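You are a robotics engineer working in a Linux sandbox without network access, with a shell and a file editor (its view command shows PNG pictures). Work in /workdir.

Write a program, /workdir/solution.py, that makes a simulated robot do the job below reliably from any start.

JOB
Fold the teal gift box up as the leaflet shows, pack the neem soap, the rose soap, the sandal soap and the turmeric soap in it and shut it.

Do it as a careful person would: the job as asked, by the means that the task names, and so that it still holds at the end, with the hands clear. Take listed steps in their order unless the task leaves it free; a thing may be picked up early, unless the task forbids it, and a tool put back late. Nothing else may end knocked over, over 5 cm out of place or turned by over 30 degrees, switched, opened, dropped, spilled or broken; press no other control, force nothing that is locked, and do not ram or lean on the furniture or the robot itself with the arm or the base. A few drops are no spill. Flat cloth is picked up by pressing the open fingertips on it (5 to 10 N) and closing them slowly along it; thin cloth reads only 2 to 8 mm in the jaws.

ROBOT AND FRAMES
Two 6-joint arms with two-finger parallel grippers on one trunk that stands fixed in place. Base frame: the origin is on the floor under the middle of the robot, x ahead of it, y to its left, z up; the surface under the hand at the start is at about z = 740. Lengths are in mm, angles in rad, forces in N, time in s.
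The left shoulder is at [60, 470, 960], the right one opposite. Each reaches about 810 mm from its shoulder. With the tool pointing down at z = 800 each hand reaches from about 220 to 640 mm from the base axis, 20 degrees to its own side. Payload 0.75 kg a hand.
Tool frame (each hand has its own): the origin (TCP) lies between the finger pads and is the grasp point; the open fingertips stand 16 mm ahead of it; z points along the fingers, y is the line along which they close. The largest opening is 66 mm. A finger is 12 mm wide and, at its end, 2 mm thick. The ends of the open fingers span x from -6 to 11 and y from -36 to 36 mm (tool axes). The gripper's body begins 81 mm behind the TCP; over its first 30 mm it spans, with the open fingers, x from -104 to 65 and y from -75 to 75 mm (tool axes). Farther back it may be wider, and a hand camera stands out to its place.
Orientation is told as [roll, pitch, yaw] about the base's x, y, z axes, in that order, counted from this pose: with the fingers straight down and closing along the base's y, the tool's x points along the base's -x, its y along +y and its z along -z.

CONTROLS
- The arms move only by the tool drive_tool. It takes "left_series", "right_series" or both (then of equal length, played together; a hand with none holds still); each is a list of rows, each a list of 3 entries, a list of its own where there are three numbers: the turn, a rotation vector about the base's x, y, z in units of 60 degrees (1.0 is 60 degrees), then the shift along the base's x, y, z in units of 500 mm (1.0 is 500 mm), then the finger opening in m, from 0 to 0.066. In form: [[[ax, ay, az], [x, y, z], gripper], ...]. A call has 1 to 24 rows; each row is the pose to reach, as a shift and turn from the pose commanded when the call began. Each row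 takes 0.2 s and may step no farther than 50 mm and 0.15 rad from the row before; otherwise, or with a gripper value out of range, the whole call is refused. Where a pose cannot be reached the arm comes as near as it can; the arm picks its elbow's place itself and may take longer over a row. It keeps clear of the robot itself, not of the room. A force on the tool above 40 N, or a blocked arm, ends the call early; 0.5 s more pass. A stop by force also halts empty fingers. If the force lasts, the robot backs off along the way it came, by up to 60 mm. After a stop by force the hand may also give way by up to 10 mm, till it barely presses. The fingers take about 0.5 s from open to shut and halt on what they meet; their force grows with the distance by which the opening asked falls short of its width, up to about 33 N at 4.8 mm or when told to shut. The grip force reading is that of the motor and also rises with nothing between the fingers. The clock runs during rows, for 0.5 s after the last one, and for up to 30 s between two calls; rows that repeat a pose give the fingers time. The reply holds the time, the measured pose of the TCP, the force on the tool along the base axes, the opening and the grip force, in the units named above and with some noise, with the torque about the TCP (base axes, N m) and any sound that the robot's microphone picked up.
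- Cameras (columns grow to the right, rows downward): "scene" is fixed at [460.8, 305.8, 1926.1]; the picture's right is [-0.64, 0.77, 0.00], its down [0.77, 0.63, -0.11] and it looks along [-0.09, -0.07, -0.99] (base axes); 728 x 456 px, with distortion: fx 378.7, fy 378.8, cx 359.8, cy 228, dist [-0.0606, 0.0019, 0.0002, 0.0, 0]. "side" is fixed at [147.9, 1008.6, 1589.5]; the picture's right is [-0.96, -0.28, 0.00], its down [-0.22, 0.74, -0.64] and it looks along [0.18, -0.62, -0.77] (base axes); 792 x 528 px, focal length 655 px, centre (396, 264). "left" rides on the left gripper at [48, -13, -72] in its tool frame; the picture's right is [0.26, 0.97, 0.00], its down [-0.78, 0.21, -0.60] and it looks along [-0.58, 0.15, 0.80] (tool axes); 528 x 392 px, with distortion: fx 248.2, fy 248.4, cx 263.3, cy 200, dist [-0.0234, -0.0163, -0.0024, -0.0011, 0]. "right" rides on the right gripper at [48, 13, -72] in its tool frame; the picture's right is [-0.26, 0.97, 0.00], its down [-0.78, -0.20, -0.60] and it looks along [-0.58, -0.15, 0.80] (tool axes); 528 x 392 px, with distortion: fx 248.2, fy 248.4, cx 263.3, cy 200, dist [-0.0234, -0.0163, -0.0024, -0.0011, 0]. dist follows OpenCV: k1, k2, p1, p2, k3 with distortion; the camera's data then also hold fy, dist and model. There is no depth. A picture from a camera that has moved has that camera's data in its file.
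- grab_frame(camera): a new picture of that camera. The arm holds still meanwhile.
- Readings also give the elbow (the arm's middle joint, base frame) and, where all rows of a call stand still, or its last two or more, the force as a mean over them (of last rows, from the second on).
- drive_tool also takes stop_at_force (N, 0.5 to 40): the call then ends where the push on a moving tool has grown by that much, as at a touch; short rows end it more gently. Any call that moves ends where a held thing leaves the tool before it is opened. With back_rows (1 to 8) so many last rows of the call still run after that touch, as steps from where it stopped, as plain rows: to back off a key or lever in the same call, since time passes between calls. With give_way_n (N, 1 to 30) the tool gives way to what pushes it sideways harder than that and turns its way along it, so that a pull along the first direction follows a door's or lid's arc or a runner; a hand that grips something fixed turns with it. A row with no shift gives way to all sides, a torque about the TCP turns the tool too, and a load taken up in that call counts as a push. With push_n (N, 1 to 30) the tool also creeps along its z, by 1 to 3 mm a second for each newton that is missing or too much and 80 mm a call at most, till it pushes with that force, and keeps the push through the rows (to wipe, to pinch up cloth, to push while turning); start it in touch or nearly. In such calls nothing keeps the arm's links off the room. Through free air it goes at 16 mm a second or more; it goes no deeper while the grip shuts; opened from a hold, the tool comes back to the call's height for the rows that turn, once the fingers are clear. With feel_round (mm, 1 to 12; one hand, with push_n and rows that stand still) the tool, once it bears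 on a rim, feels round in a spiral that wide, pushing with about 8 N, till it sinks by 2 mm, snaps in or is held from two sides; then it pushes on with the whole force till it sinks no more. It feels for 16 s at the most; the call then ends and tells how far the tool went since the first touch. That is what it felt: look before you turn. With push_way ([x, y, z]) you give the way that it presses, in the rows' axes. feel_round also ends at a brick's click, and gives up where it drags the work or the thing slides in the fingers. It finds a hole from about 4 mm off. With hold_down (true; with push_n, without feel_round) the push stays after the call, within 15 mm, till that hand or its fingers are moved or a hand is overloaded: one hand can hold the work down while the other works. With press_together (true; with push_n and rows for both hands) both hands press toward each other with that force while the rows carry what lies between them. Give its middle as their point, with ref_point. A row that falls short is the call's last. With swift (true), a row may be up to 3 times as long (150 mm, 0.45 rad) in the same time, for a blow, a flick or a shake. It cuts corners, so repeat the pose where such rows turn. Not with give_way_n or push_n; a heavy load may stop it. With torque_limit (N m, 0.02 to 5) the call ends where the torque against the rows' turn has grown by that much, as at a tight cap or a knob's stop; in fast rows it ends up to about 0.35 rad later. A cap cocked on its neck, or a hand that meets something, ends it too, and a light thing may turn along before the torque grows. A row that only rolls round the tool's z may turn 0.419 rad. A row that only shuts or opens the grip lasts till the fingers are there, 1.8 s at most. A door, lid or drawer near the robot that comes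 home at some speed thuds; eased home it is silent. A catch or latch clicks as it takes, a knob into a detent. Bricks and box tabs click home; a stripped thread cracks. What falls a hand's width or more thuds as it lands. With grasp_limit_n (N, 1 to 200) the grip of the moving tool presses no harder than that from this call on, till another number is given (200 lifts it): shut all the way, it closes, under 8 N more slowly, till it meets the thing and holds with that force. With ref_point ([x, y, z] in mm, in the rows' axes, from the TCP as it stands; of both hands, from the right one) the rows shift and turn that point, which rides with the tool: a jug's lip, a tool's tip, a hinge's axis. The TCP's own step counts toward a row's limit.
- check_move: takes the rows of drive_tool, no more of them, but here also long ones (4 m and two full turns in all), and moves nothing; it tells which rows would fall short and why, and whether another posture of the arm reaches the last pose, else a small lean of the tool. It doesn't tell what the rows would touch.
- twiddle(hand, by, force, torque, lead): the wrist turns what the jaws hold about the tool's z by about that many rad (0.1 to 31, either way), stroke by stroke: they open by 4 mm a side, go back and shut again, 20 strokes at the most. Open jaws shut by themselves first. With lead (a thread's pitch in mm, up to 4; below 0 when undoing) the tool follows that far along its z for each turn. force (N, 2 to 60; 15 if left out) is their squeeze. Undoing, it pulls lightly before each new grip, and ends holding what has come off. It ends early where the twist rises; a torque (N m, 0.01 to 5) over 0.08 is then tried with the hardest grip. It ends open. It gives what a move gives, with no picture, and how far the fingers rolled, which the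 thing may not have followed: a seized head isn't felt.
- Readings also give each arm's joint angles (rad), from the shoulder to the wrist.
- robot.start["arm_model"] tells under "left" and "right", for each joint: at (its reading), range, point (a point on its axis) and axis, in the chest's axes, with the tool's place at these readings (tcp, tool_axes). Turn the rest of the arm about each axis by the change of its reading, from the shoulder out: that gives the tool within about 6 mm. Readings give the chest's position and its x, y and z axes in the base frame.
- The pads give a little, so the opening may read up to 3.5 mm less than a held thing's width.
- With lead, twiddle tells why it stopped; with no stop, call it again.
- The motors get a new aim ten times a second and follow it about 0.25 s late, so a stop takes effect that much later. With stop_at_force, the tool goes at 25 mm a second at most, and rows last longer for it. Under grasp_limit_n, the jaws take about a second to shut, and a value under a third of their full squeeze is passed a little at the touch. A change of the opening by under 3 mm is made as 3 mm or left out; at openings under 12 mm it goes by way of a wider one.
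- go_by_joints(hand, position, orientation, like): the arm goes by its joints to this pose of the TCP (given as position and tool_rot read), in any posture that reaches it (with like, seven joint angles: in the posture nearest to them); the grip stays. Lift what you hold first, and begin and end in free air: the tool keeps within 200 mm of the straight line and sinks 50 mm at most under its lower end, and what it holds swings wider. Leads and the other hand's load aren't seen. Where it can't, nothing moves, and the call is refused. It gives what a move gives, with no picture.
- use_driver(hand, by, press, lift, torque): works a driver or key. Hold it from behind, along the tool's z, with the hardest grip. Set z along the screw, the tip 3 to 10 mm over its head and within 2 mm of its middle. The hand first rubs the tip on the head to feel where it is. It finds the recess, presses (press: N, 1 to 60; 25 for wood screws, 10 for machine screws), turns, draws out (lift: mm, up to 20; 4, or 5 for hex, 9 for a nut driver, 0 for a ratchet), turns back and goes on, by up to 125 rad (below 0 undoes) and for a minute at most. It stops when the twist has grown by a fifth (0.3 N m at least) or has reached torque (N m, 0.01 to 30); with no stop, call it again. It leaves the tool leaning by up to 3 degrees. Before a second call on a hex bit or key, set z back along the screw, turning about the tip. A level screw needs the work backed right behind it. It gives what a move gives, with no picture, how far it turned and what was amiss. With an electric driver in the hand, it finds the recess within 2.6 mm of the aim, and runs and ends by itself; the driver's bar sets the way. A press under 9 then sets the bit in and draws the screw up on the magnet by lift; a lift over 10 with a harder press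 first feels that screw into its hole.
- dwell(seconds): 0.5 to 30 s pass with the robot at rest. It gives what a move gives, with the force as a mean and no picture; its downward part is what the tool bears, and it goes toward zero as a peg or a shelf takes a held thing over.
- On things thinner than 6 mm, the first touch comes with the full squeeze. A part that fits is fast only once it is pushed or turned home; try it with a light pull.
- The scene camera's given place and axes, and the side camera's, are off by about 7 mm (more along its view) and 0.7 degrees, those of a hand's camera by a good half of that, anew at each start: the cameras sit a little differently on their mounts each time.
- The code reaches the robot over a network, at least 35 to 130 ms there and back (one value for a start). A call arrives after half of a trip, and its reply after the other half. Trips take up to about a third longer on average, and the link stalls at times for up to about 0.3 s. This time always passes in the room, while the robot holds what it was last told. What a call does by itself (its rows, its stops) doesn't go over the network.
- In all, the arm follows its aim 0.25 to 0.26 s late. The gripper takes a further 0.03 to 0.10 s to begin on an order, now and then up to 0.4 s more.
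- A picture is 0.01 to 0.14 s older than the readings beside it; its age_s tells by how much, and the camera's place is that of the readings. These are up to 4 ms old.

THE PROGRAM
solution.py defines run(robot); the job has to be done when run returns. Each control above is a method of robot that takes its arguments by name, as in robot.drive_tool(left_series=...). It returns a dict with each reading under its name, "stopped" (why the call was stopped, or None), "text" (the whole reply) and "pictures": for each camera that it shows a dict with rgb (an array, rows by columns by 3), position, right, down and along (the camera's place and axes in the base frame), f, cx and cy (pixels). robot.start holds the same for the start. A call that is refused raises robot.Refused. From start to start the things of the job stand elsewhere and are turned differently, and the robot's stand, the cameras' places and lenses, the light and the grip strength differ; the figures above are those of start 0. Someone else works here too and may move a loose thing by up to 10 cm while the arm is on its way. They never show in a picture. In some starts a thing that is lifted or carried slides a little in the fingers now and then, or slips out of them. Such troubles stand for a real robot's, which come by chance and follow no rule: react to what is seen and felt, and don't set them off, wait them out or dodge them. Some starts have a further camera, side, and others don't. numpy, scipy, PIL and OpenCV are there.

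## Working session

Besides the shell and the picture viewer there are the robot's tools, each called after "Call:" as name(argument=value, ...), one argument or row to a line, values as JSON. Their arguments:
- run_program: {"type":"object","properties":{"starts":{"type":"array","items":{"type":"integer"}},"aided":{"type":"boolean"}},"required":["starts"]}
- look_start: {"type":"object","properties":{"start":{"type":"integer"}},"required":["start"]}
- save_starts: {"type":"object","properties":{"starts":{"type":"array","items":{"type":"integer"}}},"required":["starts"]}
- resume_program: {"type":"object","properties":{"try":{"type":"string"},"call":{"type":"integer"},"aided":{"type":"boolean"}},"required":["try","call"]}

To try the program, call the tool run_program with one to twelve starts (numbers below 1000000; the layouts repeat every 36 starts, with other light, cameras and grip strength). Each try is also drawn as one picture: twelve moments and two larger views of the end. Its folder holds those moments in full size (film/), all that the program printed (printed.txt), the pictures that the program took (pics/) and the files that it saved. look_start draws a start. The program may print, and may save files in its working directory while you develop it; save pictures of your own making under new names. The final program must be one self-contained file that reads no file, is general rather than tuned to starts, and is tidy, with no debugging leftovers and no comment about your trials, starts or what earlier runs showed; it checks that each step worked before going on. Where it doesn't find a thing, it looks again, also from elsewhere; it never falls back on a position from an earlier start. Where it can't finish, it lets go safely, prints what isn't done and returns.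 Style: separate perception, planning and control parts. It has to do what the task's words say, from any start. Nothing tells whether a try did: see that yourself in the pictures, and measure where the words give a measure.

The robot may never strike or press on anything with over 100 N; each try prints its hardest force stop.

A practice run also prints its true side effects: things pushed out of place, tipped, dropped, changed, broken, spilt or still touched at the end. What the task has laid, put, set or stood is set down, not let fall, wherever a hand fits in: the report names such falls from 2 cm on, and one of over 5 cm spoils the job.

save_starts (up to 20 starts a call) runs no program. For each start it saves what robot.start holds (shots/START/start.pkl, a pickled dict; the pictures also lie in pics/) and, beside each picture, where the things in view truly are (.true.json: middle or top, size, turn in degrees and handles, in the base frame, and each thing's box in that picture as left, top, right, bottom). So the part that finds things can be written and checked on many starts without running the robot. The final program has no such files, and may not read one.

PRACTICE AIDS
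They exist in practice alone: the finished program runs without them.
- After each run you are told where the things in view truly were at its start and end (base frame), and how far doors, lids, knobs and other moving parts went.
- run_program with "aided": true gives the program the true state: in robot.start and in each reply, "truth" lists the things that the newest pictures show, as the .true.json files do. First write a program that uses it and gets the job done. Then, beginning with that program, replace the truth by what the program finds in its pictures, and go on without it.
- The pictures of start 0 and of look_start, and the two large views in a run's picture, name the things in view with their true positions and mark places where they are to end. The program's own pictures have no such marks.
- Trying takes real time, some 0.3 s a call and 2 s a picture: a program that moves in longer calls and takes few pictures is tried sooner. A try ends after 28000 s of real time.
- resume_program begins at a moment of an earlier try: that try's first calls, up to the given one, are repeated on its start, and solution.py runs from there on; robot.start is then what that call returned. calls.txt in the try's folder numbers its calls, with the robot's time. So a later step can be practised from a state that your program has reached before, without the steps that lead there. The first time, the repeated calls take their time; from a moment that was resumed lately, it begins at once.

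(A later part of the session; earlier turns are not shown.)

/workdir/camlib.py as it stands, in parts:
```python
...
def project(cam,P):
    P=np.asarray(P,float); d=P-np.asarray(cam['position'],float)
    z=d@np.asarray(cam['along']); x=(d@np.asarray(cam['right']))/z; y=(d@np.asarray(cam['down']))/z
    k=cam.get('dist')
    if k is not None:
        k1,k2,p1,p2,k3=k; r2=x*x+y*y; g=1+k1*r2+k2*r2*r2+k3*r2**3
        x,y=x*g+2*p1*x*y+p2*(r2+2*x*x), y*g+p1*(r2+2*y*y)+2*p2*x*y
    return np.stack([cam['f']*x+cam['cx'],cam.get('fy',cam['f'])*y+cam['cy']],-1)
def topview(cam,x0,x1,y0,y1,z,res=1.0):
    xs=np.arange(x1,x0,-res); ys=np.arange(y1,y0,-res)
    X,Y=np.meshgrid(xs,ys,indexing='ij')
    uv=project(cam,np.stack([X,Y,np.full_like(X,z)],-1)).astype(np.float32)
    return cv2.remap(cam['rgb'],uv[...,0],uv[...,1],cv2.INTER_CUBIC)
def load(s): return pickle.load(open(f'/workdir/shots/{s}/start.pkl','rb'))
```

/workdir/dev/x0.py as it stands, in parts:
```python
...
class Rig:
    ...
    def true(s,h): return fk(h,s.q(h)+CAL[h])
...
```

View /workdir/start0/pics/000_side.png

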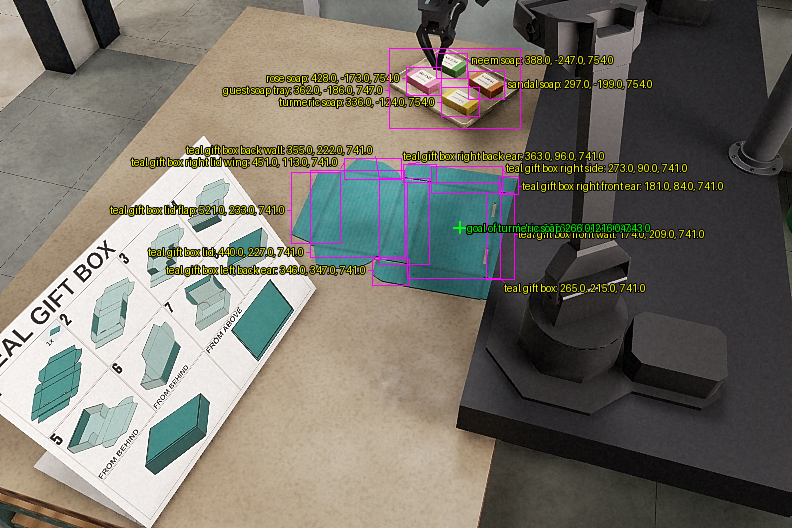

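```bash
cd /workdir; cat dev/e6.py | head -60; cat dev/mock.py; cat camlib.py; cat dev/flatfit.py; cat mont.py; ls runs; nproc; free -g
```

```text
def run(robot):
    G=Rig(robot); out=[]
    G.go('left',[330,330,1000],R0,66,fix=0)
    z=unit([0.55,0.75,-0.35]); P=np.array([400,30,880.]); mid=P-z*35
    view=unit([0.35,-0.55,-0.8]); view=unit(view-z*(view@z))
    Rr=frame(z,[0,1,0]); q=ik('right',P,Rr,np.array([1,0.6,1.8,0,-0.5,0])); Rr=Rr@rz(-q[5]); q[5]=0
    G.r=robot.go_by_joints(hand='right',position=P.tolist(),orientation=Rot.from_matrix(Rr@R0).as_euler('xyz').tolist(),like=np.insert(q,2,0).tolist()); print(G.r['text'][-300:]); G.sync('right')
    al=np.array([-0.58,0.15,0.8]); al=unit(al+[0.25,0,0])
    best=None
    for a in np.arange(0,6.28,0.1):
        R=Rot.from_rotvec(view*a).as_matrix()@Rot.align_vectors([view],[al])[0].as_matrix()
        p=mid-view*235-R@[48,-13,-72]; m=margin(ik('left',p,R))
        if best is None or m>best[0]: best=(m,p,R)
    G.go('left',best[1],best[2],66,fix=0)
    for a in np.radians(np.arange(-160,161,20)):
        G.go('right',P,Rr@rz(a),66,fix=0); G.r=robot.dwell(seconds=0.6)
        out.append((G.pic('left'),G.true('left'),pose(G.r,'left'),G.true('right'),G.r['right_width']))
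    pickle.dump(out,open('hull.pkl','wb'))
import sys,pickle,json,glob,copy,numpy as np
import kin as K
from scipy.spatial.transform import Rotation as Rot
class Mock:
    class Refused(Exception): pass
    def __init__(s,n):
        s.start=pickle.load(open(f'/workdir/shots/{n}/start.pkl','rb')); th={}
        for f in glob.glob(f'/workdir/shots/{n}/pics/*.true.json'):
            for t in json.load(open(f))['things']: th[t['name']]=t
        for n in 'left side,right side,left front ear,right front ear,left back ear,right back ear,front wall,wall top,inner wall,back wall,lid,lid flap,left lid wing,right lid wing'.split(','): th.setdefault('teal gift box '+n,{'name':'teal gift box '+n,'now':0.0})
        s.start['truth']=list(th.values()); s.r=dict(s.start); s.r['text']=''; s.t=0; s.calls=0
        s.q={h:K.joints(s.r,h) for h in K.SH}
    def put(s,h,q):
        s.q[h]=q; p,R=K.fk(h,q); s.r[h+'_position']=p; s.r[h+'_tool_rot']=Rot.from_matrix(R@K.R0).as_euler('xyz'); s.r[h+'_joint angles']=np.insert(q*K.SG[h],2,0)
    def drive_tool(s,**kw):
        for h in K.SH:
            ser=kw.get(h+'_series')
            if not ser: continue
            assert len(ser)<=24
            p0,R0=K.fk(h,s.q[h]); lp,lR=p0,R0
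            for a,d,g in ser:
                p=p0+np.array(d)*500; R=Rot.from_rotvec(np.array(a)*np.pi/3).as_matrix()@R0
                assert np.linalg.norm(p-lp)<50 and Rot.from_matrix(R@lR.T).magnitude()<0.15 and 0<=g<=0.066,(p-lp,Rot.from_matrix(R@lR.T).magnitude(),g)
                q=K.ik(h,p,R,s.q[h])
                if K.margin(q)<0: print('MOCK out of reach',h,p,q); continue
                s.put(h,q); lp,lR=p,R; s.r[h+'_width']=g*1000
            n=len(ser)
        s.t+=0.5+0.2*n; s.calls+=1; s.r['time']=s.t; return dict(s.r)
    def go_by_joints(s,hand,position,orientation,like):
        s.put(hand,K.ik(hand,np.array(position),Rot.from_euler('xyz',orientation).as_matrix()@K.R0,np.delete(like,2)*K.SG[hand])); return dict(s.r)
    def dwell(s,seconds): s.t+=seconds; return dict(s.r)
    def grab_frame(s,camera): return dict(s.r)
if __name__=='__main__':
    import runpy,os; os.chdir('/tmp'); m=Mock(int(sys.argv[1])); runpy.run_path('/workdir/solution.py')['run'](m); print('mock ok',m.calls,'calls',round(m.t),'s')
import numpy as np, cv2, json, pickle
def project(cam,P):
    P=np.asarray(P,float); d=P-np.asarray(cam['position'],float)
    z=d@np.asarray(cam['along']); x=(d@np.asarray(cam['right']))/z; y=(d@np.asarray(cam['down']))/z
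    k=cam.get('dist')
    if k is not None:
        k1,k2,p1,p2,k3=k; r2=x*x+y*y; g=1+k1*r2+k2*r2*r2+k3*r2**3
        x,y=x*g+2*p1*x*y+p2*(r2+2*x*x), y*g+p1*(r2+2*y*y)+2*p2*x*y
    return np.stack([cam['f']*x+cam['cx'],cam.get('fy',cam['f'])*y+cam['cy']],-1)
def topview(cam,x0,x1,y0,y1,z,res=1.0):
    xs=np.arange(x1,x0,-res); ys=np.arange(y1,y0,-res)
    X,Y=np.meshgrid(xs,ys,indexing='ij')
    uv=project(cam,np.stack([X,Y,np.full_like(X,z)],-1)).astype(np.float32)
    return cv2.remap(cam['rgb'],uv[...,0],uv[...,1],cv2.INTER_CUBIC)
def load(s): return pickle.load(open(f'/workdir/shots/{s}/start.pkl','rb'))
import sys; sys.path.insert(0,'..')
from kin import *
from camlib import project
import cv2,pickle
from scipy.optimize import least_squares
from scipy.ndimage import map_coordinates
HALF=[(-167,0),(-167,39),(-170.2,41),(-170.2,71),(-167,73),(-167,96.5),(-122,99.3),(-122,104.5),(-122,138),(-104,148),(-64,148),(-64,149.7),(63,149.7),(63,148),(100,148),(118,138),(118,104.5),(120.5,99),(125,112.5),(140,126),(163,137.5),(214,137.5),(229.5,99),(237.5,98.5),(237.5,92),(276.5,81),(276.5,0)]
def teal(rgb):
    f=rgb.astype(np.float32); s=f.sum(2)+30
    return ((f[...,1]+f[...,2])/2-f[...,0])/s, f.mean(2)
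def samples(half,step=5):
    P=np.array(half+[(u,-v) for u,v in half[::-1]],float); pts=[];ns=[]
    for a,b in zip(P,np.roll(P,-1,0)):
        L=np.linalg.norm(b-a)
        if L<8: continue
        n=int(L/step); t=(b-a)/L
        for k in range(n): pts.append(a+(b-a)*(k+.5)/n); ns.append([-t[1],t[0]])
    return np.array(pts),np.array(ns)
def moved(cam,x):
    R=Rot.from_rotvec(x[3:]/1000).as_matrix(); c=dict(cam); c['position']=np.array(cam['position'])+x[:3]
    for k in('right','down','along'): c[k]=R@np.array(cam[k])
    return c
def fit(cam,c,yaw,half=HALF,x=None):
    T,V=teal(cam['rgb']); pts,ns=samples(half); Rz=rz(yaw)
    W=np.c_[pts,np.zeros(len(pts))]@Rz.T+[c[0],c[1],0]; N=np.c_[ns,np.zeros(len(pts))]@Rz.T
    face=((np.array(cam['position'])-W)*N).sum(1)>0
    W[:,2]=np.where(face,740.3,742.8)
    x=np.zeros(6) if x is None else x
    for rng in [30,22,14,8,5,3,3]:
        cm=moved(cam,x); uv=project(cm,W); n=project(cm,W+N*0.5)-uv
        t=project(cm,W+np.cross(N,[0,0,1])*0.5)-uv; t/=np.linalg.norm(t,axis=1)[:,None]
        n2=np.c_[-t[:,1],t[:,0]]; n2*=np.sign((n2*n).sum(1))[:,None]
        s=np.arange(-rng-3,rng+3.1,0.5); Q=uv[:,None]+s[None,:,None]*n2[:,None]
        pr=map_coordinates(T,[Q[...,1],Q[...,0]],order=1,cval=np.nan); pv=map_coordinates(V,[Q[...,1],Q[...,0]],order=1,cval=0)
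        g=np.nan_to_num(pr[:,4:-8]-pr[:,8:-4]); g*=(pr[:,:-12]>0.09)&(pr[:,12:]<-0.02)&(pv[:,12:]>70)
        k=g.argmax(1); i=np.arange(len(k)); ok=g[i,k]>0.08
        lo=pr[i,k+12]; hi=pr[i,k]; fr=np.array([np.clip((pr[j,k[j]:k[j]+13]-lo[j])/(hi[j]-lo[j]+1e-9),0,1).sum() for j in i])
        d=s[k]+(fr-0.5)*0.5; tg=uv+d[:,None]*n2
        if ok.sum()<30: return None
        f=lambda y: np.r_[((project(moved(cam,y),W[ok])-tg[ok])*n2[ok]).sum(1),y[:3]/50,y[3:]/300]
        r=least_squares(f,x,loss='cauchy',f_scale=max(0.4,rng/6)); x=r.x
    g=np.abs(r.fun[:-6])<0.8
    return x,np.median(np.abs(r.fun[:-6])),ok.sum(),(W[ok][g],tg[ok][g],n2[ok][g])
def boxpose(truth):
    th={t['name']:t for t in truth}; b=th['teal gift box']; return np.array(b['centre'],float),np.radians(b['yaw']+90)
if __name__=='__main__':
    us=np.arange(290,-190,-0.33); vs=np.arange(160,-160,-0.33); U,Vv=np.meshgrid(us,vs,indexing='ij'); acc=0;wt=0
    for run in ['004_start9','004_start10']:
        D=pickle.load(open(f'../runs/{run}/log.pkl','rb')); c,yaw=boxpose(D['truth'])
        for e in D['log']:
            if 'pic' not in e: continue
            o=fit(e['pic'],c,yaw)
            if o is None or o[1]>1.0 or o[2]<90: continue
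            cm=moved(e['pic'],o[0]); W=np.stack([U,Vv,np.zeros_like(U)],-1)@rz(yaw).T+[c[0],c[1],742.5]
            uv=project(cm,W).astype(np.float32); im=cv2.remap(cm['rgb'],uv[...,0],uv[...,1],cv2.INTER_CUBIC).astype(np.float32)
            ok=cv2.erode((cm['rgb'].max(2)>75).astype(np.uint8),np.ones((1,1))); ok=cv2.morphologyEx(ok,cv2.MORPH_CLOSE,np.ones((7,7))); ok=cv2.erode(ok,np.ones((9,9)))
            d=np.linalg.norm(W-cm['position'],axis=-1); dep=(W-cm['position'])@cm['along']
            w=cv2.remap(ok,uv[...,0],uv[...,1],cv2.INTER_NEAREST)*(dep>0.55*d)*(200/d)**6*((cm['position'][2]-742)/d)**4
            acc=acc+im*w[...,None]; wt=wt+w
    im=(acc/(wt[...,None]+1e-9)).clip(0,255).astype(np.uint8); np.save('mosaic.npy',im)
    im=im[...,::-1].copy()
    for u in range(-180,290,20): y=int((290-u)/0.33); cv2.line(im,(0,y),(12,y),(0,0,255),1); cv2.putText(im,str(u),(14,y+4),0,0.4,(0,0,255))
    for v in range(-140,150,20): x=int((160-v)/0.33); cv2.line(im,(x,0),(x,12),(0,0,255),1); cv2.putText(im,str(v),(x-10,24),0,0.4,(0,0,255))
    for u,v in HALF:
        for s in(1,-1): cv2.circle(im,(int((160-s*v)/0.33),int((290-u)/0.33)),2,(0,0,255),-1)
    cv2.imwrite('../pics/m.png',im)
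import sys,cv2,numpy as np,os
# usage: mont.py out cols scale files...
out,cols,sc=sys.argv[1],int(sys.argv[2]),float(sys.argv[3]); fs=sys.argv[4:]
W,H=int(528*sc),int(392*sc); ims=[]
for f in fs:
    im=cv2.imread(f); k=min(W/im.shape[1],H/im.shape[0]); im=cv2.resize(im,None,fx=k,fy=k,interpolation=cv2.INTER_CUBIC if k>1 else cv2.INTER_AREA)
    c=np.zeros((H,W,3),np.uint8); c[:min(H,im.shape[0]),:min(W,im.shape[1])]=im[:H,:W]
    cv2.putText(c,os.path.basename(f)[:-4],(4,16),0,0.55,(0,255,255),2); ims.append(c)
while len(ims)%cols: ims.append(np.zeros((H,W,3),np.uint8))
cv2.imwrite(out,np.vstack([np.hstack(ims[i:i+cols]) for i in range(0,len(ims),cols)]))
003_start3
004_start10
004_start9
005_start9
006_start9
007_start9
008_start9
009_start9
010_start9
011_start9
2
               total        used        free      shared  buff/cache   available
Mem:               3           0           3           0           0           3
Swap:              0           0           0
```

View /workdir/start0/pics/000_scene.png

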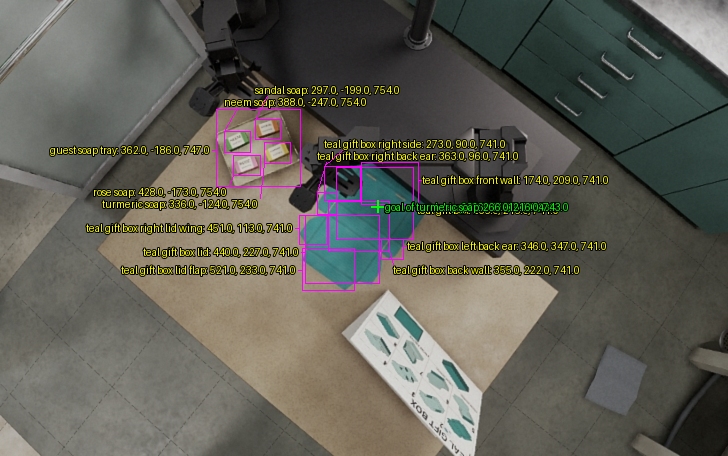

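```bash
cd /workdir; ls runs/011_start9/pics | head -30; python3 mont.py pics/m.png 4 0.75 $(ls runs/011_start9/pics/*left.png | sed -n '2p;4p;6p;8p;10p;11p;12p;13p;14p;15p;16p;18p')
```

```text
000_left.json
000_left.png
000_right.json
000_right.png
000_scene.json
000_scene.png
000_side.json
000_side.png
011_left.json
011_left.png
014_left.json
014_left.png
018_left.json
018_left.png
021_left.json
021_left.png
025_left.json
025_left.png
028_left.json
028_left.png
032_left.json
032_left.png
035_left.json
035_left.png
039_left.json
039_left.png
042_left.json
042_left.png
046_left.json
046_left.png
```

View /workdir/pics/m.png

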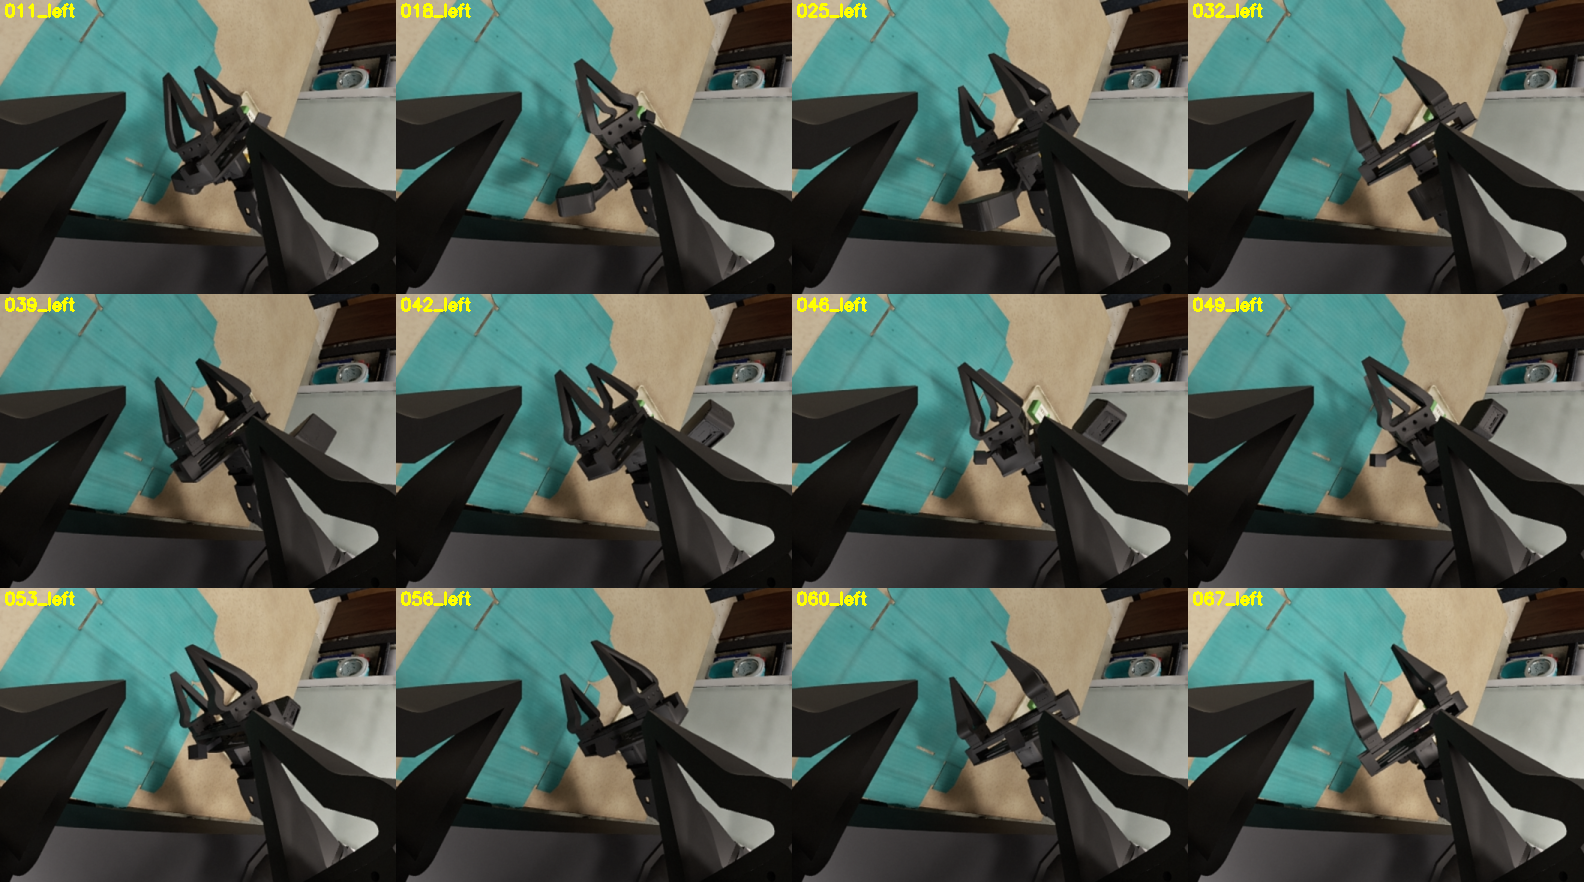

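```bash
cd /workdir/dev; cat > carve.py <<'E'
import sys; sys.path.insert(0,'..')
from kin import *
from camlib import project
import pickle,cv2
D=pickle.load(open('../runs/011_start9/hull.pkl','rb'))
def cam_true(pic,tl,rl):
    p,R=rl; Rc=np.array([pic['right'],pic['down'],pic['along']]).T
    t=R.T@(np.array(pic['position'])-p)+[-0.7,6.4,-2.5]; Rm=Rot.from_rotvec(np.array([3.2,5.8,-1])/1000).as_matrix()@R.T@Rc
    c=dict(pic); c['position']=tl[0]+tl[1]@t; M=tl[1]@Rm; c['right'],c['down'],c['along']=M.T; return c
xs=np.arange(-125,80,1.5); ys=np.arange(-90,90.1,1.5); zs=np.arange(-170,30,1.5)
G=np.stack(np.meshgrid(xs,ys,zs,indexing='ij'),-1).astype(np.float32); cnt=np.zeros(G.shape[:3],int)
tiles=[]
for pic,tl,rl,tr,w in D:
    c=cam_true(pic,tl,rl); rgb=pic['rgb'].astype(int); m=((rgb.max(2)-rgb.min(2)<22)&(rgb.max(2)<125))|(rgb.max(2)<45)
    W=G.reshape(-1,3)@tr[1].T+tr[0]; uv=np.round(project(c,W)).astype(int); ok=(uv[:,0]>=0)&(uv[:,0]<528)&(uv[:,1]>=0)&(uv[:,1]<392)
    out=np.zeros(len(uv),bool); out[ok]=~m[uv[ok,1],uv[ok,0]]; cnt+=out.reshape(cnt.shape)
    im=cv2.resize(pic['rgb'][...,::-1],None,fx=2,fy=2,interpolation=cv2.INTER_CUBIC)
    for P in [(-6,34,16),(6,34,16),(-6,-34,16),(6,-34,16),(0,0,-81)]:
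        u=project(c,tr[0]+tr[1]@np.array(P,float))*2+0.5; cv2.circle(im,(int(u[0]),int(u[1])),2,(0,0,255),-1)
    tiles.append(im[100:600,380:880])
cv2.imwrite('../pics/t.png',np.vstack([np.hstack(tiles[i:i+3]) for i in (2,8)]))
V=cnt<=0; np.save('hull.npy',V)
def show(a,A,B):
    im=cv2.resize((a*255).astype(np.uint8),None,fx=5,fy=5,interpolation=cv2.INTER_NEAREST); im=cv2.cvtColor(im,cv2.COLOR_GRAY2BGR)
    for v in range(-160,100,20):
        if A[0]<=v<=A[-1]: y=int((v-A[0])/1.5*5)+2; cv2.line(im,(0,y),(im.shape[1],y),(0,120,0),1); cv2.putText(im,str(v),(2,y),0,0.4,(0,0,255))
        if B[0]<=v<=B[-1]: x=int((v-B[0])/1.5*5)+2; cv2.line(im,(x,0),(x,im.shape[0]),(0,120,0),1); cv2.putText(im,str(v),(x,12),0,0.4,(0,0,255))
    return im
cv2.imwrite('../pics/m.png',np.hstack([show(V.any(1).T,zs,xs),show(V.any(0).T,zs,ys)]))
E
python3 carve.py
```

```text
(no output)
```

View /workdir/pics/m.png

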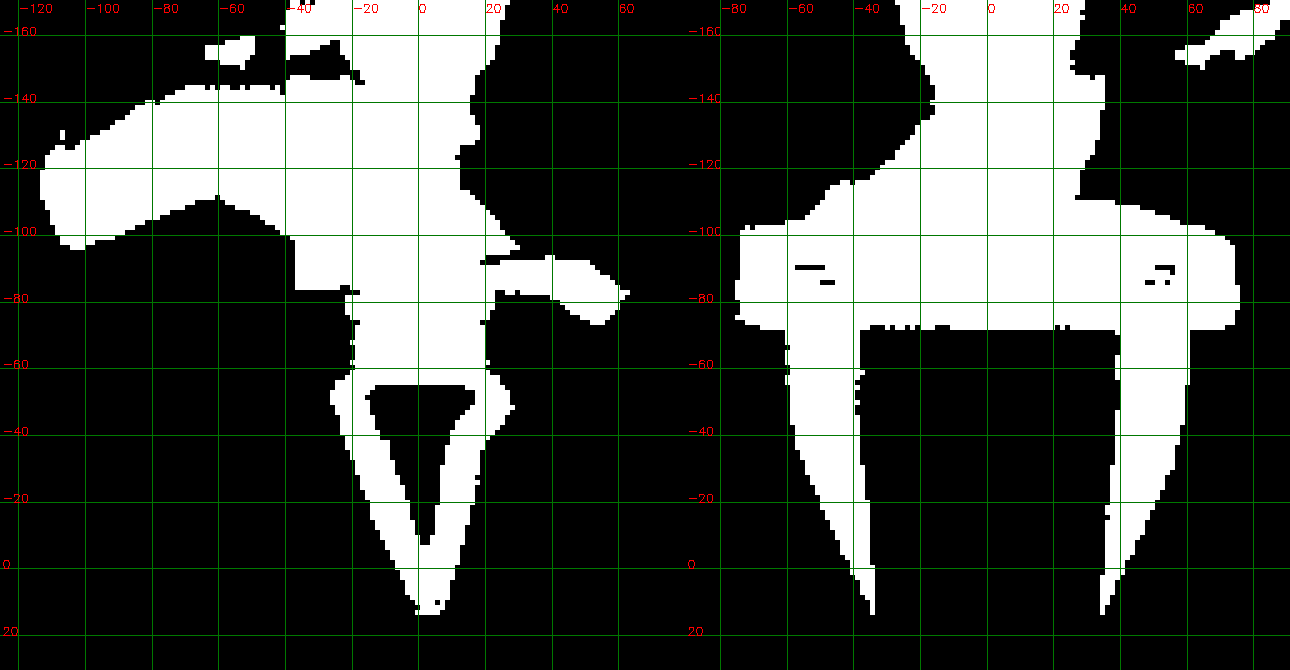

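View /workdir/pics/t.png

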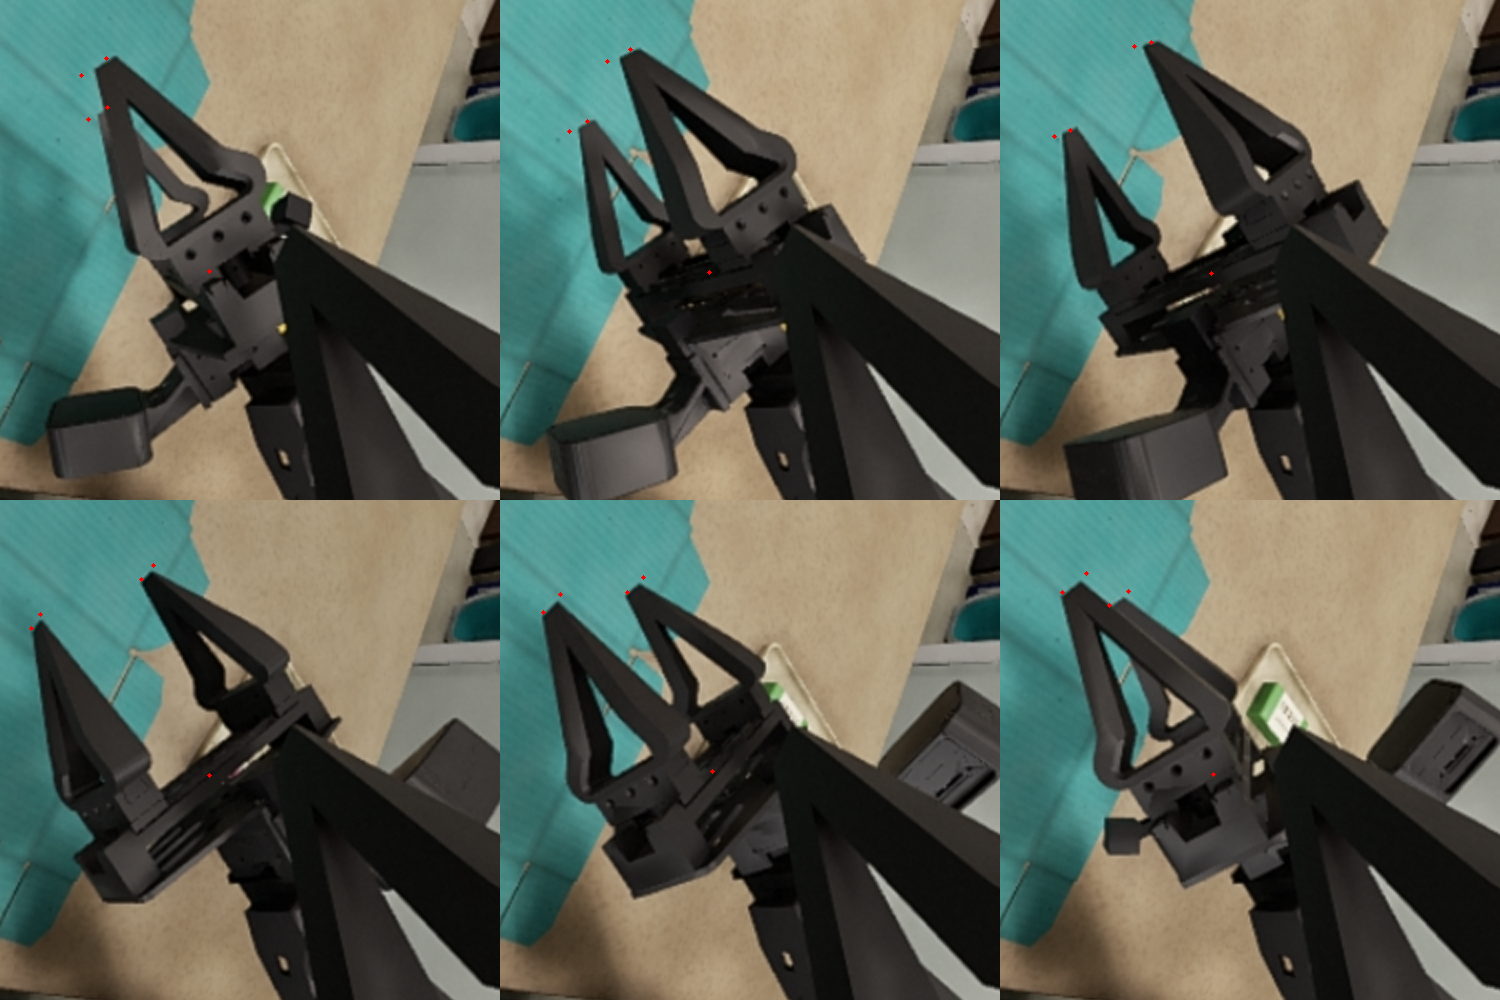

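```bash
cd /workdir
cat > dev/lay.py <<'E'
import sys; sys.path.insert(0,'..')
import json,glob,numpy as np,pickle
L={}
for s in range(36):
    th={}
    for f in glob.glob(f'/workdir/shots/{s}/pics/*.true.json'):
        for t in json.load(open(f))['things']: th[t['name']]=t
    L[s]=th
if __name__=='__main__':
    print(set(n for s in L for n in L[s] if 'teal gift box ' not in n))
    for s,th in L.items():
        b=th['teal gift box']; t=th['guest soap tray']; l=[v for k,v in th.items() if 'leaflet' in k]
        st=pickle.load(open(f'/workdir/shots/{s}/start.pkl','rb'))
        print(s,b['centre'][:2],round(b['yaw']+90),t['centre'][:2],round(t['yaw']),[(x['centre'][:2],round(x['yaw'])) for x in l],'side' in st['pictures'])
    print(l)
E
cd dev; python3 lay.py
```

```text
{'rose soap', 'guest soap tray', 'neem soap', 'teal gift box', 'turmeric soap', 'sandal soap'}
0 [265.0, 215.0] 4 [362.0, -186.0] 62 [] True
1 [298.0, 138.0] 2 [437.0, -183.0] -20 [] True
2 [301.0, 260.0] -17 [447.0, -33.0] -90 [] TrueTraceback (most recent call last):
  File "/workdir/dev/lay.py", line 12, in <module>
    b=th['teal gift box']; t=th['guest soap tray']; l=[v for k,v in th.items() if 'leaflet' in k]
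                             ~~^^^^^^^^^^^^^^^^^^^
KeyError: 'guest soap tray'
```

```bash
cd /workdir/dev; cat > lay.py <<'E'
import sys; sys.path.insert(0,'..')
import json,glob,numpy as np,pickle
L={}
for s in range(36):
    th={}
    for f in glob.glob(f'/workdir/shots/{s}/pics/*.true.json'):
        for t in json.load(open(f))['things']: th[t['name']]=t
    L[s]=th
if __name__=='__main__':
    for s,th in L.items():
        b=th.get('teal gift box'); t=th.get('guest soap tray')
        st=pickle.load(open(f'/workdir/shots/{s}/start.pkl','rb'))
        print(s,b and (b['centre'][:2],round(b['yaw']+90)),t and (t['centre'][:2],round(t['yaw'])),'side' in st['pictures'])
E
python3 lay.py
cat > tops.py <<'E'
import sys; sys.path.insert(0,'..')
from camlib import *
T=[]
for s in range(36):
    c=load(s)['pictures']['scene']; im=topview(c,0,900,-520,800,740,4.2)[...,::-1].copy()
    for x in (100,200,400,600): cv2.line(im,(0,int((900-x)/4.2)),(8,int((900-x)/4.2)),(0,0,255),1)
    for y in (470,-470): cv2.circle(im,(int((800-y)/4.2),int(840/4.2)),int(598/4.2),(0,255,0),1); cv2.circle(im,(int((800-y)/4.2),int(840/4.2)),int(700/4.2),(0,255,255),1)
    cv2.putText(im,str(s),(4,16),0,0.6,(0,0,255),2); T.append(im)
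cv2.imwrite('../pics/m.png',np.vstack([np.hstack(T[i:i+6]) for i in range(0,36,6)]))
E
python3 tops.py
```

```text
0 ([265.0, 215.0], 4) ([362.0, -186.0], 62) True
1 ([298.0, 138.0], 2) ([437.0, -183.0], -20) True
2 ([301.0, 260.0], -17) ([447.0, -33.0], -90) True
3 ([389.0, 271.0], 3) None True
4 ([370.0, 152.0], 20) None True
5 ([331.0, 87.0], 12) ([460.0, -211.0], 77) True
6 ([270.0, 233.0], 0) ([382.0, -133.0], -39) True
7 ([345.0, 65.0], 11) ([429.0, -233.0], -84) True
8 ([321.0, 195.0], -6) ([355.0, -153.0], 154) True
9 ([342.0, 49.0], -5) ([428.0, -280.0], 167) True
10 ([274.0, 34.0], 7) None True
11 ([308.0, 143.0], -11) None True
12 ([326.0, 158.0], 19) None True
13 ([273.0, 226.0], 20) ([405.0, -55.0], -39) True
14 ([406.0, 202.0], 0) ([414.0, -99.0], -171) True
15 ([318.0, 172.0], 6) ([464.0, -211.0], -124) True
16 ([285.0, 234.0], 15) None True
17 ([325.0, 98.0], 0) ([446.0, -199.0], -146) True
18 ([291.0, 197.0], 2) ([399.0, -121.0], -46) True
19 ([275.0, 112.0], -30) None True
20 ([309.0, 156.0], 7) ([364.0, -203.0], -137) True
21 ([366.0, 105.0], 7) ([427.0, -243.0], -115) True
22 ([402.0, 149.0], 9) ([524.0, -159.0], 28) True
23 ([417.0, 279.0], 0) ([500.0, -74.0], 136) True
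24 ([373.0, 129.0], 4) ([526.0, -161.0], 48) True
25 ([324.0, 86.0], 4) ([373.0, -306.0], 19) True
26 ([366.0, 149.0], -7) ([373.0, -230.0], 91) True
27 ([310.0, 192.0], 5) ([413.0, -131.0], 22) True
28 ([349.0, 144.0], -5) None True
29 ([362.0, 219.0], -7) ([461.0, -124.0], -61) True
30 ([356.0, 162.0], 14) ([381.0, -198.0], -135) True
31 ([266.0, 201.0], 7) ([351.0, -97.0], 98) True
32 ([270.0, 199.0], 0) ([375.0, -104.0], -135) True
33 ([409.0, 319.0], 4) None True
34 ([290.0, 170.0], -11) ([462.0, -126.0], 81) True
35 ([292.0, 153.0], 16) None True
```

View /workdir/pics/m.png

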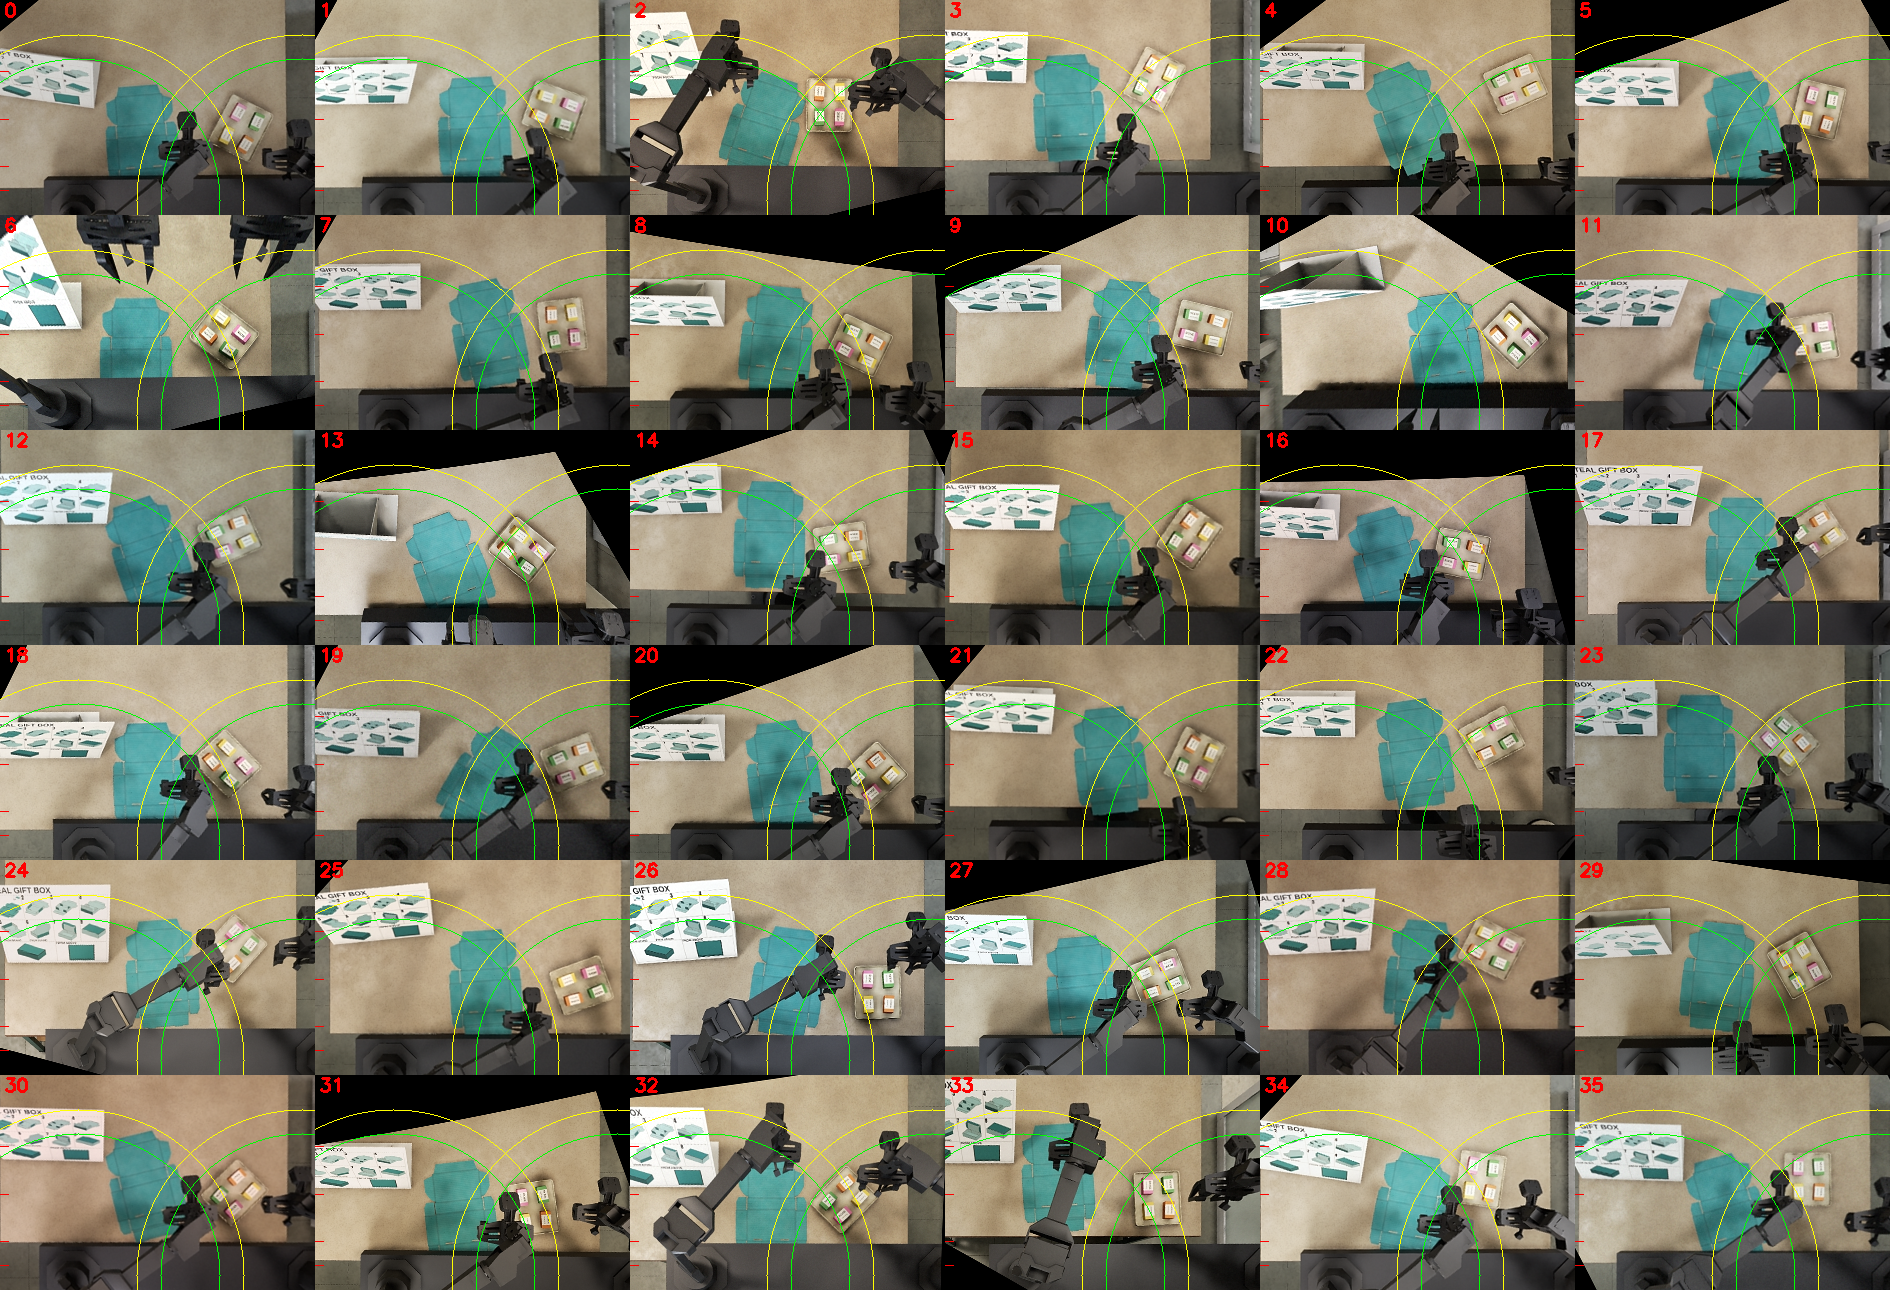

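```bash
cd /workdir/dev; cat e5.py; cat e4.py; cat calfit3.py; cat ../runs/010_start9/printed.txt | head -40; cat ../runs/010_start9/calls.txt | tail -5
```

```text
import time
def run(robot):
    G=Rig(robot); G.pic('scene'); c,B=G.box(); W=lambda u,v,z: c+B@[u,v,z]
    a=np.radians(30); R=frame(B@[0,-np.sin(a),-np.cos(a)],B@[0,1,0])
    T=lambda v,z: (tip(W(0,v,z),R),R,0)
    A=lambda t,r=38: T(101.5+r*np.cos(np.radians(t))+2.5*np.sin(np.radians(t)),1.4+r*np.sin(np.radians(t))-2.5*np.cos(np.radians(t)))
    G.go('left',*T(165,30)); G.pic('left'); ls=lambda: G.th()['left side']['now']
    for top,hold in [(125,0),(125,5),(125,10),(125,20),(125,30),(125,30),(125,30),(125,30)]:
        G.follow('left',[T(150,15)]+[A(t,34) for t in list(range(35,top,25))+[top]],step=25); a=ls(); t=time.time()
        if hold: G.r=robot.dwell(seconds=hold)
        b=ls(); t=time.time()-t
        G.follow('left',[A(t,34) for t in range(top-25,45,-25)]+[T(160,25)],step=25); print(hold,round(t,1),a,b,'->',ls())
def run(robot):
    G=Rig(robot); c,B=G.box(); W=lambda u,v,z: c+B@[u,v,z]
    Rh=frame(B@[0,0.35,-1],B@[0,1,0])
    G.go('left',[330,330,950],R0,66,fix=0)
    G.go('right',tip(W(0,-70,60),Rh),Rh,0,fix=0); G.go('right',tip(W(0,-70,10),Rh),Rh,0)
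    G.follow('right',[(tip(W(0,-70,-9),Rh),Rh,0)],free=False,step=4); G.say('hold','right')
    a=np.radians(40); R=frame(B@[0,-np.sin(a),-np.cos(a)],B@[0,1,0])
    T=lambda v,z: (tip(W(0,v,z),R,y=33),R,66)
    G.go('left',*T(160,50),fix=0); G.pic('scene')
    for k in range(3):
        c,B=G.box(); G.go('left',*T(155,6)); G.follow('left',[T(155,-1)],free=False,step=4); G.say('down','left')
        G.follow('left',[T(143,0)],free=False,step=4); G.say('in','left')
        G.follow('left',[T(101.5+42*np.cos(t),1+42*np.sin(t)) for t in np.radians([10,20,30,45,60,70])],free=False,step=8); G.pic('left'); G.say('arc')
        G.follow('left',[T(160,60)],free=False); G.say('released')
        if G.th()['left side']['now']>10: break
    else: return
    a=np.radians(30); R=frame(B@[0,-np.sin(a),-np.cos(a)],B@[0,1,0])
    T=lambda v,z: (tip(W(0,v,z),R),R,0)
    A=lambda t,r=38: T(101.5+r*np.cos(np.radians(t))+2.5*np.sin(np.radians(t)),1.4+r*np.sin(np.radians(t))-2.5*np.cos(np.radians(t)))
    G.go('left',*T(165,8))
    for top,hold in [(90,0),(90,0),(90,10),(105,0),(120,0),(135,0),(150,0),(165,0),(178,0)]:
        G.follow('left',[T(150,10)]+[A(t,34) for t in list(range(20,top,15))+[top]],step=12); a=G.th()['left side']['now']
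        if hold: G.r=robot.dwell(seconds=hold); print('held',G.th()['left side']['now'])
        G.follow('left',[A(t,34) for t in range(top-15,25,-15)]+[T(165,12)],step=12); print(top,a,'->',G.th()['left side']['now'])
    G.r=robot.dwell(seconds=30); G.say('   60 s later'); G.pic('left')
from flatfit import *
from fitplay import grav
import os
np.set_printoptions(linewidth=220,suppress=True,precision=1)
if not os.path.exists('cal3.pkl'):
  out={}
  for run in ['004_start9','004_start10']:
    D=pickle.load(open(f'../runs/{run}/log.pkl','rb')); c,yaw=boxpose(D['truth'])
    for e in D['log']:
        if 'pic' not in e: continue
        o=fit(e['pic'],c,yaw)
        if o is None or o[1]>0.3 or o[2]<60: continue
        cam={k:v for k,v in e['pic'].items() if k!='rgb'}
        out.setdefault((run,e['h']),[]).append((cam,o[3],e['r2'],c,o[1]))
  pickle.dump(out,open('cal3.pkl','wb'))
out=pickle.load(open('cal3.pkl','rb'))
def CR(c): return np.array([c['right'],c['down'],c['along']]).T
def gen(h,q,x):
    A=Rot.from_rotvec(x[21:24]/1000).as_matrix()@rz(q[0]); s=SH[h]+x[18:21]
    A=A@rx(x[27]/1000)
    el=s+A@ry(q[1]+OFF)@[0,0,LU+x[24]]
    F=A@ry(q[1]+OFF)@rz(x[28]/1000)@rx(x[29]/1000)@ry(q[2]-OFF-np.pi/2); w=el+F[:,0]*(LF+x[25])
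    R=F@rx(q[3])@rz(x[30]/1000)@ry(q[4])@rz(x[31]/1000)@rx(q[5])@T0
    return w+R[:,2]*LT,R
N=51
for (run,h),S in out.items():
    print(run,h,len(S),'own',np.median([s[4] for s in S]).round(2)); pre=[]
    for cam,cor,r,c,_ in S:
        p,R=pose(r,h); q=ik(h,p,R,joints(r,h))
        pre.append((q,grav(h,q),R.T@(cam['position']-p),R.T@CR(cam),cam,[a[::3] for a in cor],c))
    def res(y,idx):
        x=np.zeros(N); x[idx]=y; o=[]
        for q,g,tp,tR,cam,(W,tg,n),c in pre:
            p,R=gen(h,q+(x[:6]+x[6:12]*g+x[32:38]*(q-[0,0.5,1.3,0,1.2,0])+x[45:51]*np.tanh(g/0.03))/1000,x)
            cR=R@Rot.from_rotvec(x[15:18]/1000).as_matrix()@tR
            cm=dict(cam,position=p+R@(tp+x[12:15]),right=cR[:,0],down=cR[:,1],along=cR[:,2],f=cam['f']+x[41],fy=cam['fy']+x[41],cx=cam['cx']+x[42],cy=cam['cy']+x[43],dist=np.array(cam['dist'])+[x[44]/1000,0,0,0,0])
            o.append(((project(cm,(W-c)@rz(x[40]/1000).T+c+[x[38],x[39],0])-tg)*n).sum(1))
        pr=x/60; pr[38:40]=x[38:40]*3; pr[40]=x[40]/3
        return np.r_[np.concatenate(o),pr]
    for name,idx in [('off',[]),('base',range(18,24)),('sag',range(7,11)),('links',[24,25]),('twist',range(27,32)),('gain',range(32,38)),('lens',range(41,45)),('bl',range(48,51)),('all',range(N))]:
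        ii=sorted(set(list(idx)+list(range(6))+list(range(12,18))+[38,39,40]))
        s=least_squares(res,np.zeros(len(ii)),args=(ii,),loss='soft_l1',max_nfev=15); x=np.zeros(N); x[ii]=s.x
        print('  ',name,'med px %.2f 90%% %.2f'%tuple(np.percentile(np.abs(s.fun[:-N]),[50,90])),'| off',x[:6],'cam',x[12:18],x[list(idx)] if name!='all' else '')
Traceback (most recent call last):
  File "solution.py", line 107, in run
    G.go('right',P,Rr,66,fix=0)
    ~~~~^^^^^^^^^^^^^^^^^^^^^^^
  File "solution.py", line 86, in go
    p=np.array(p,float); s.follow(h,[(p,R,g)],**kw)
                         ~~~~~~~~^^^^^^^^^^^^^^^^^^
  File "solution.py", line 74, in follow
    out=s.rows(h,way,step,turn)
  File "solution.py", line 67, in rows
    assert margin(qn)>0.02,(h,p,qn)
           ^^^^^^^^^^^^^^^
AssertionError: ('right', array([400.,  30., 880.]), array([ 1. ,  0.6,  1.8, -3. ,  0.5, -0. ]))
1 2.8 s drive_tool
```

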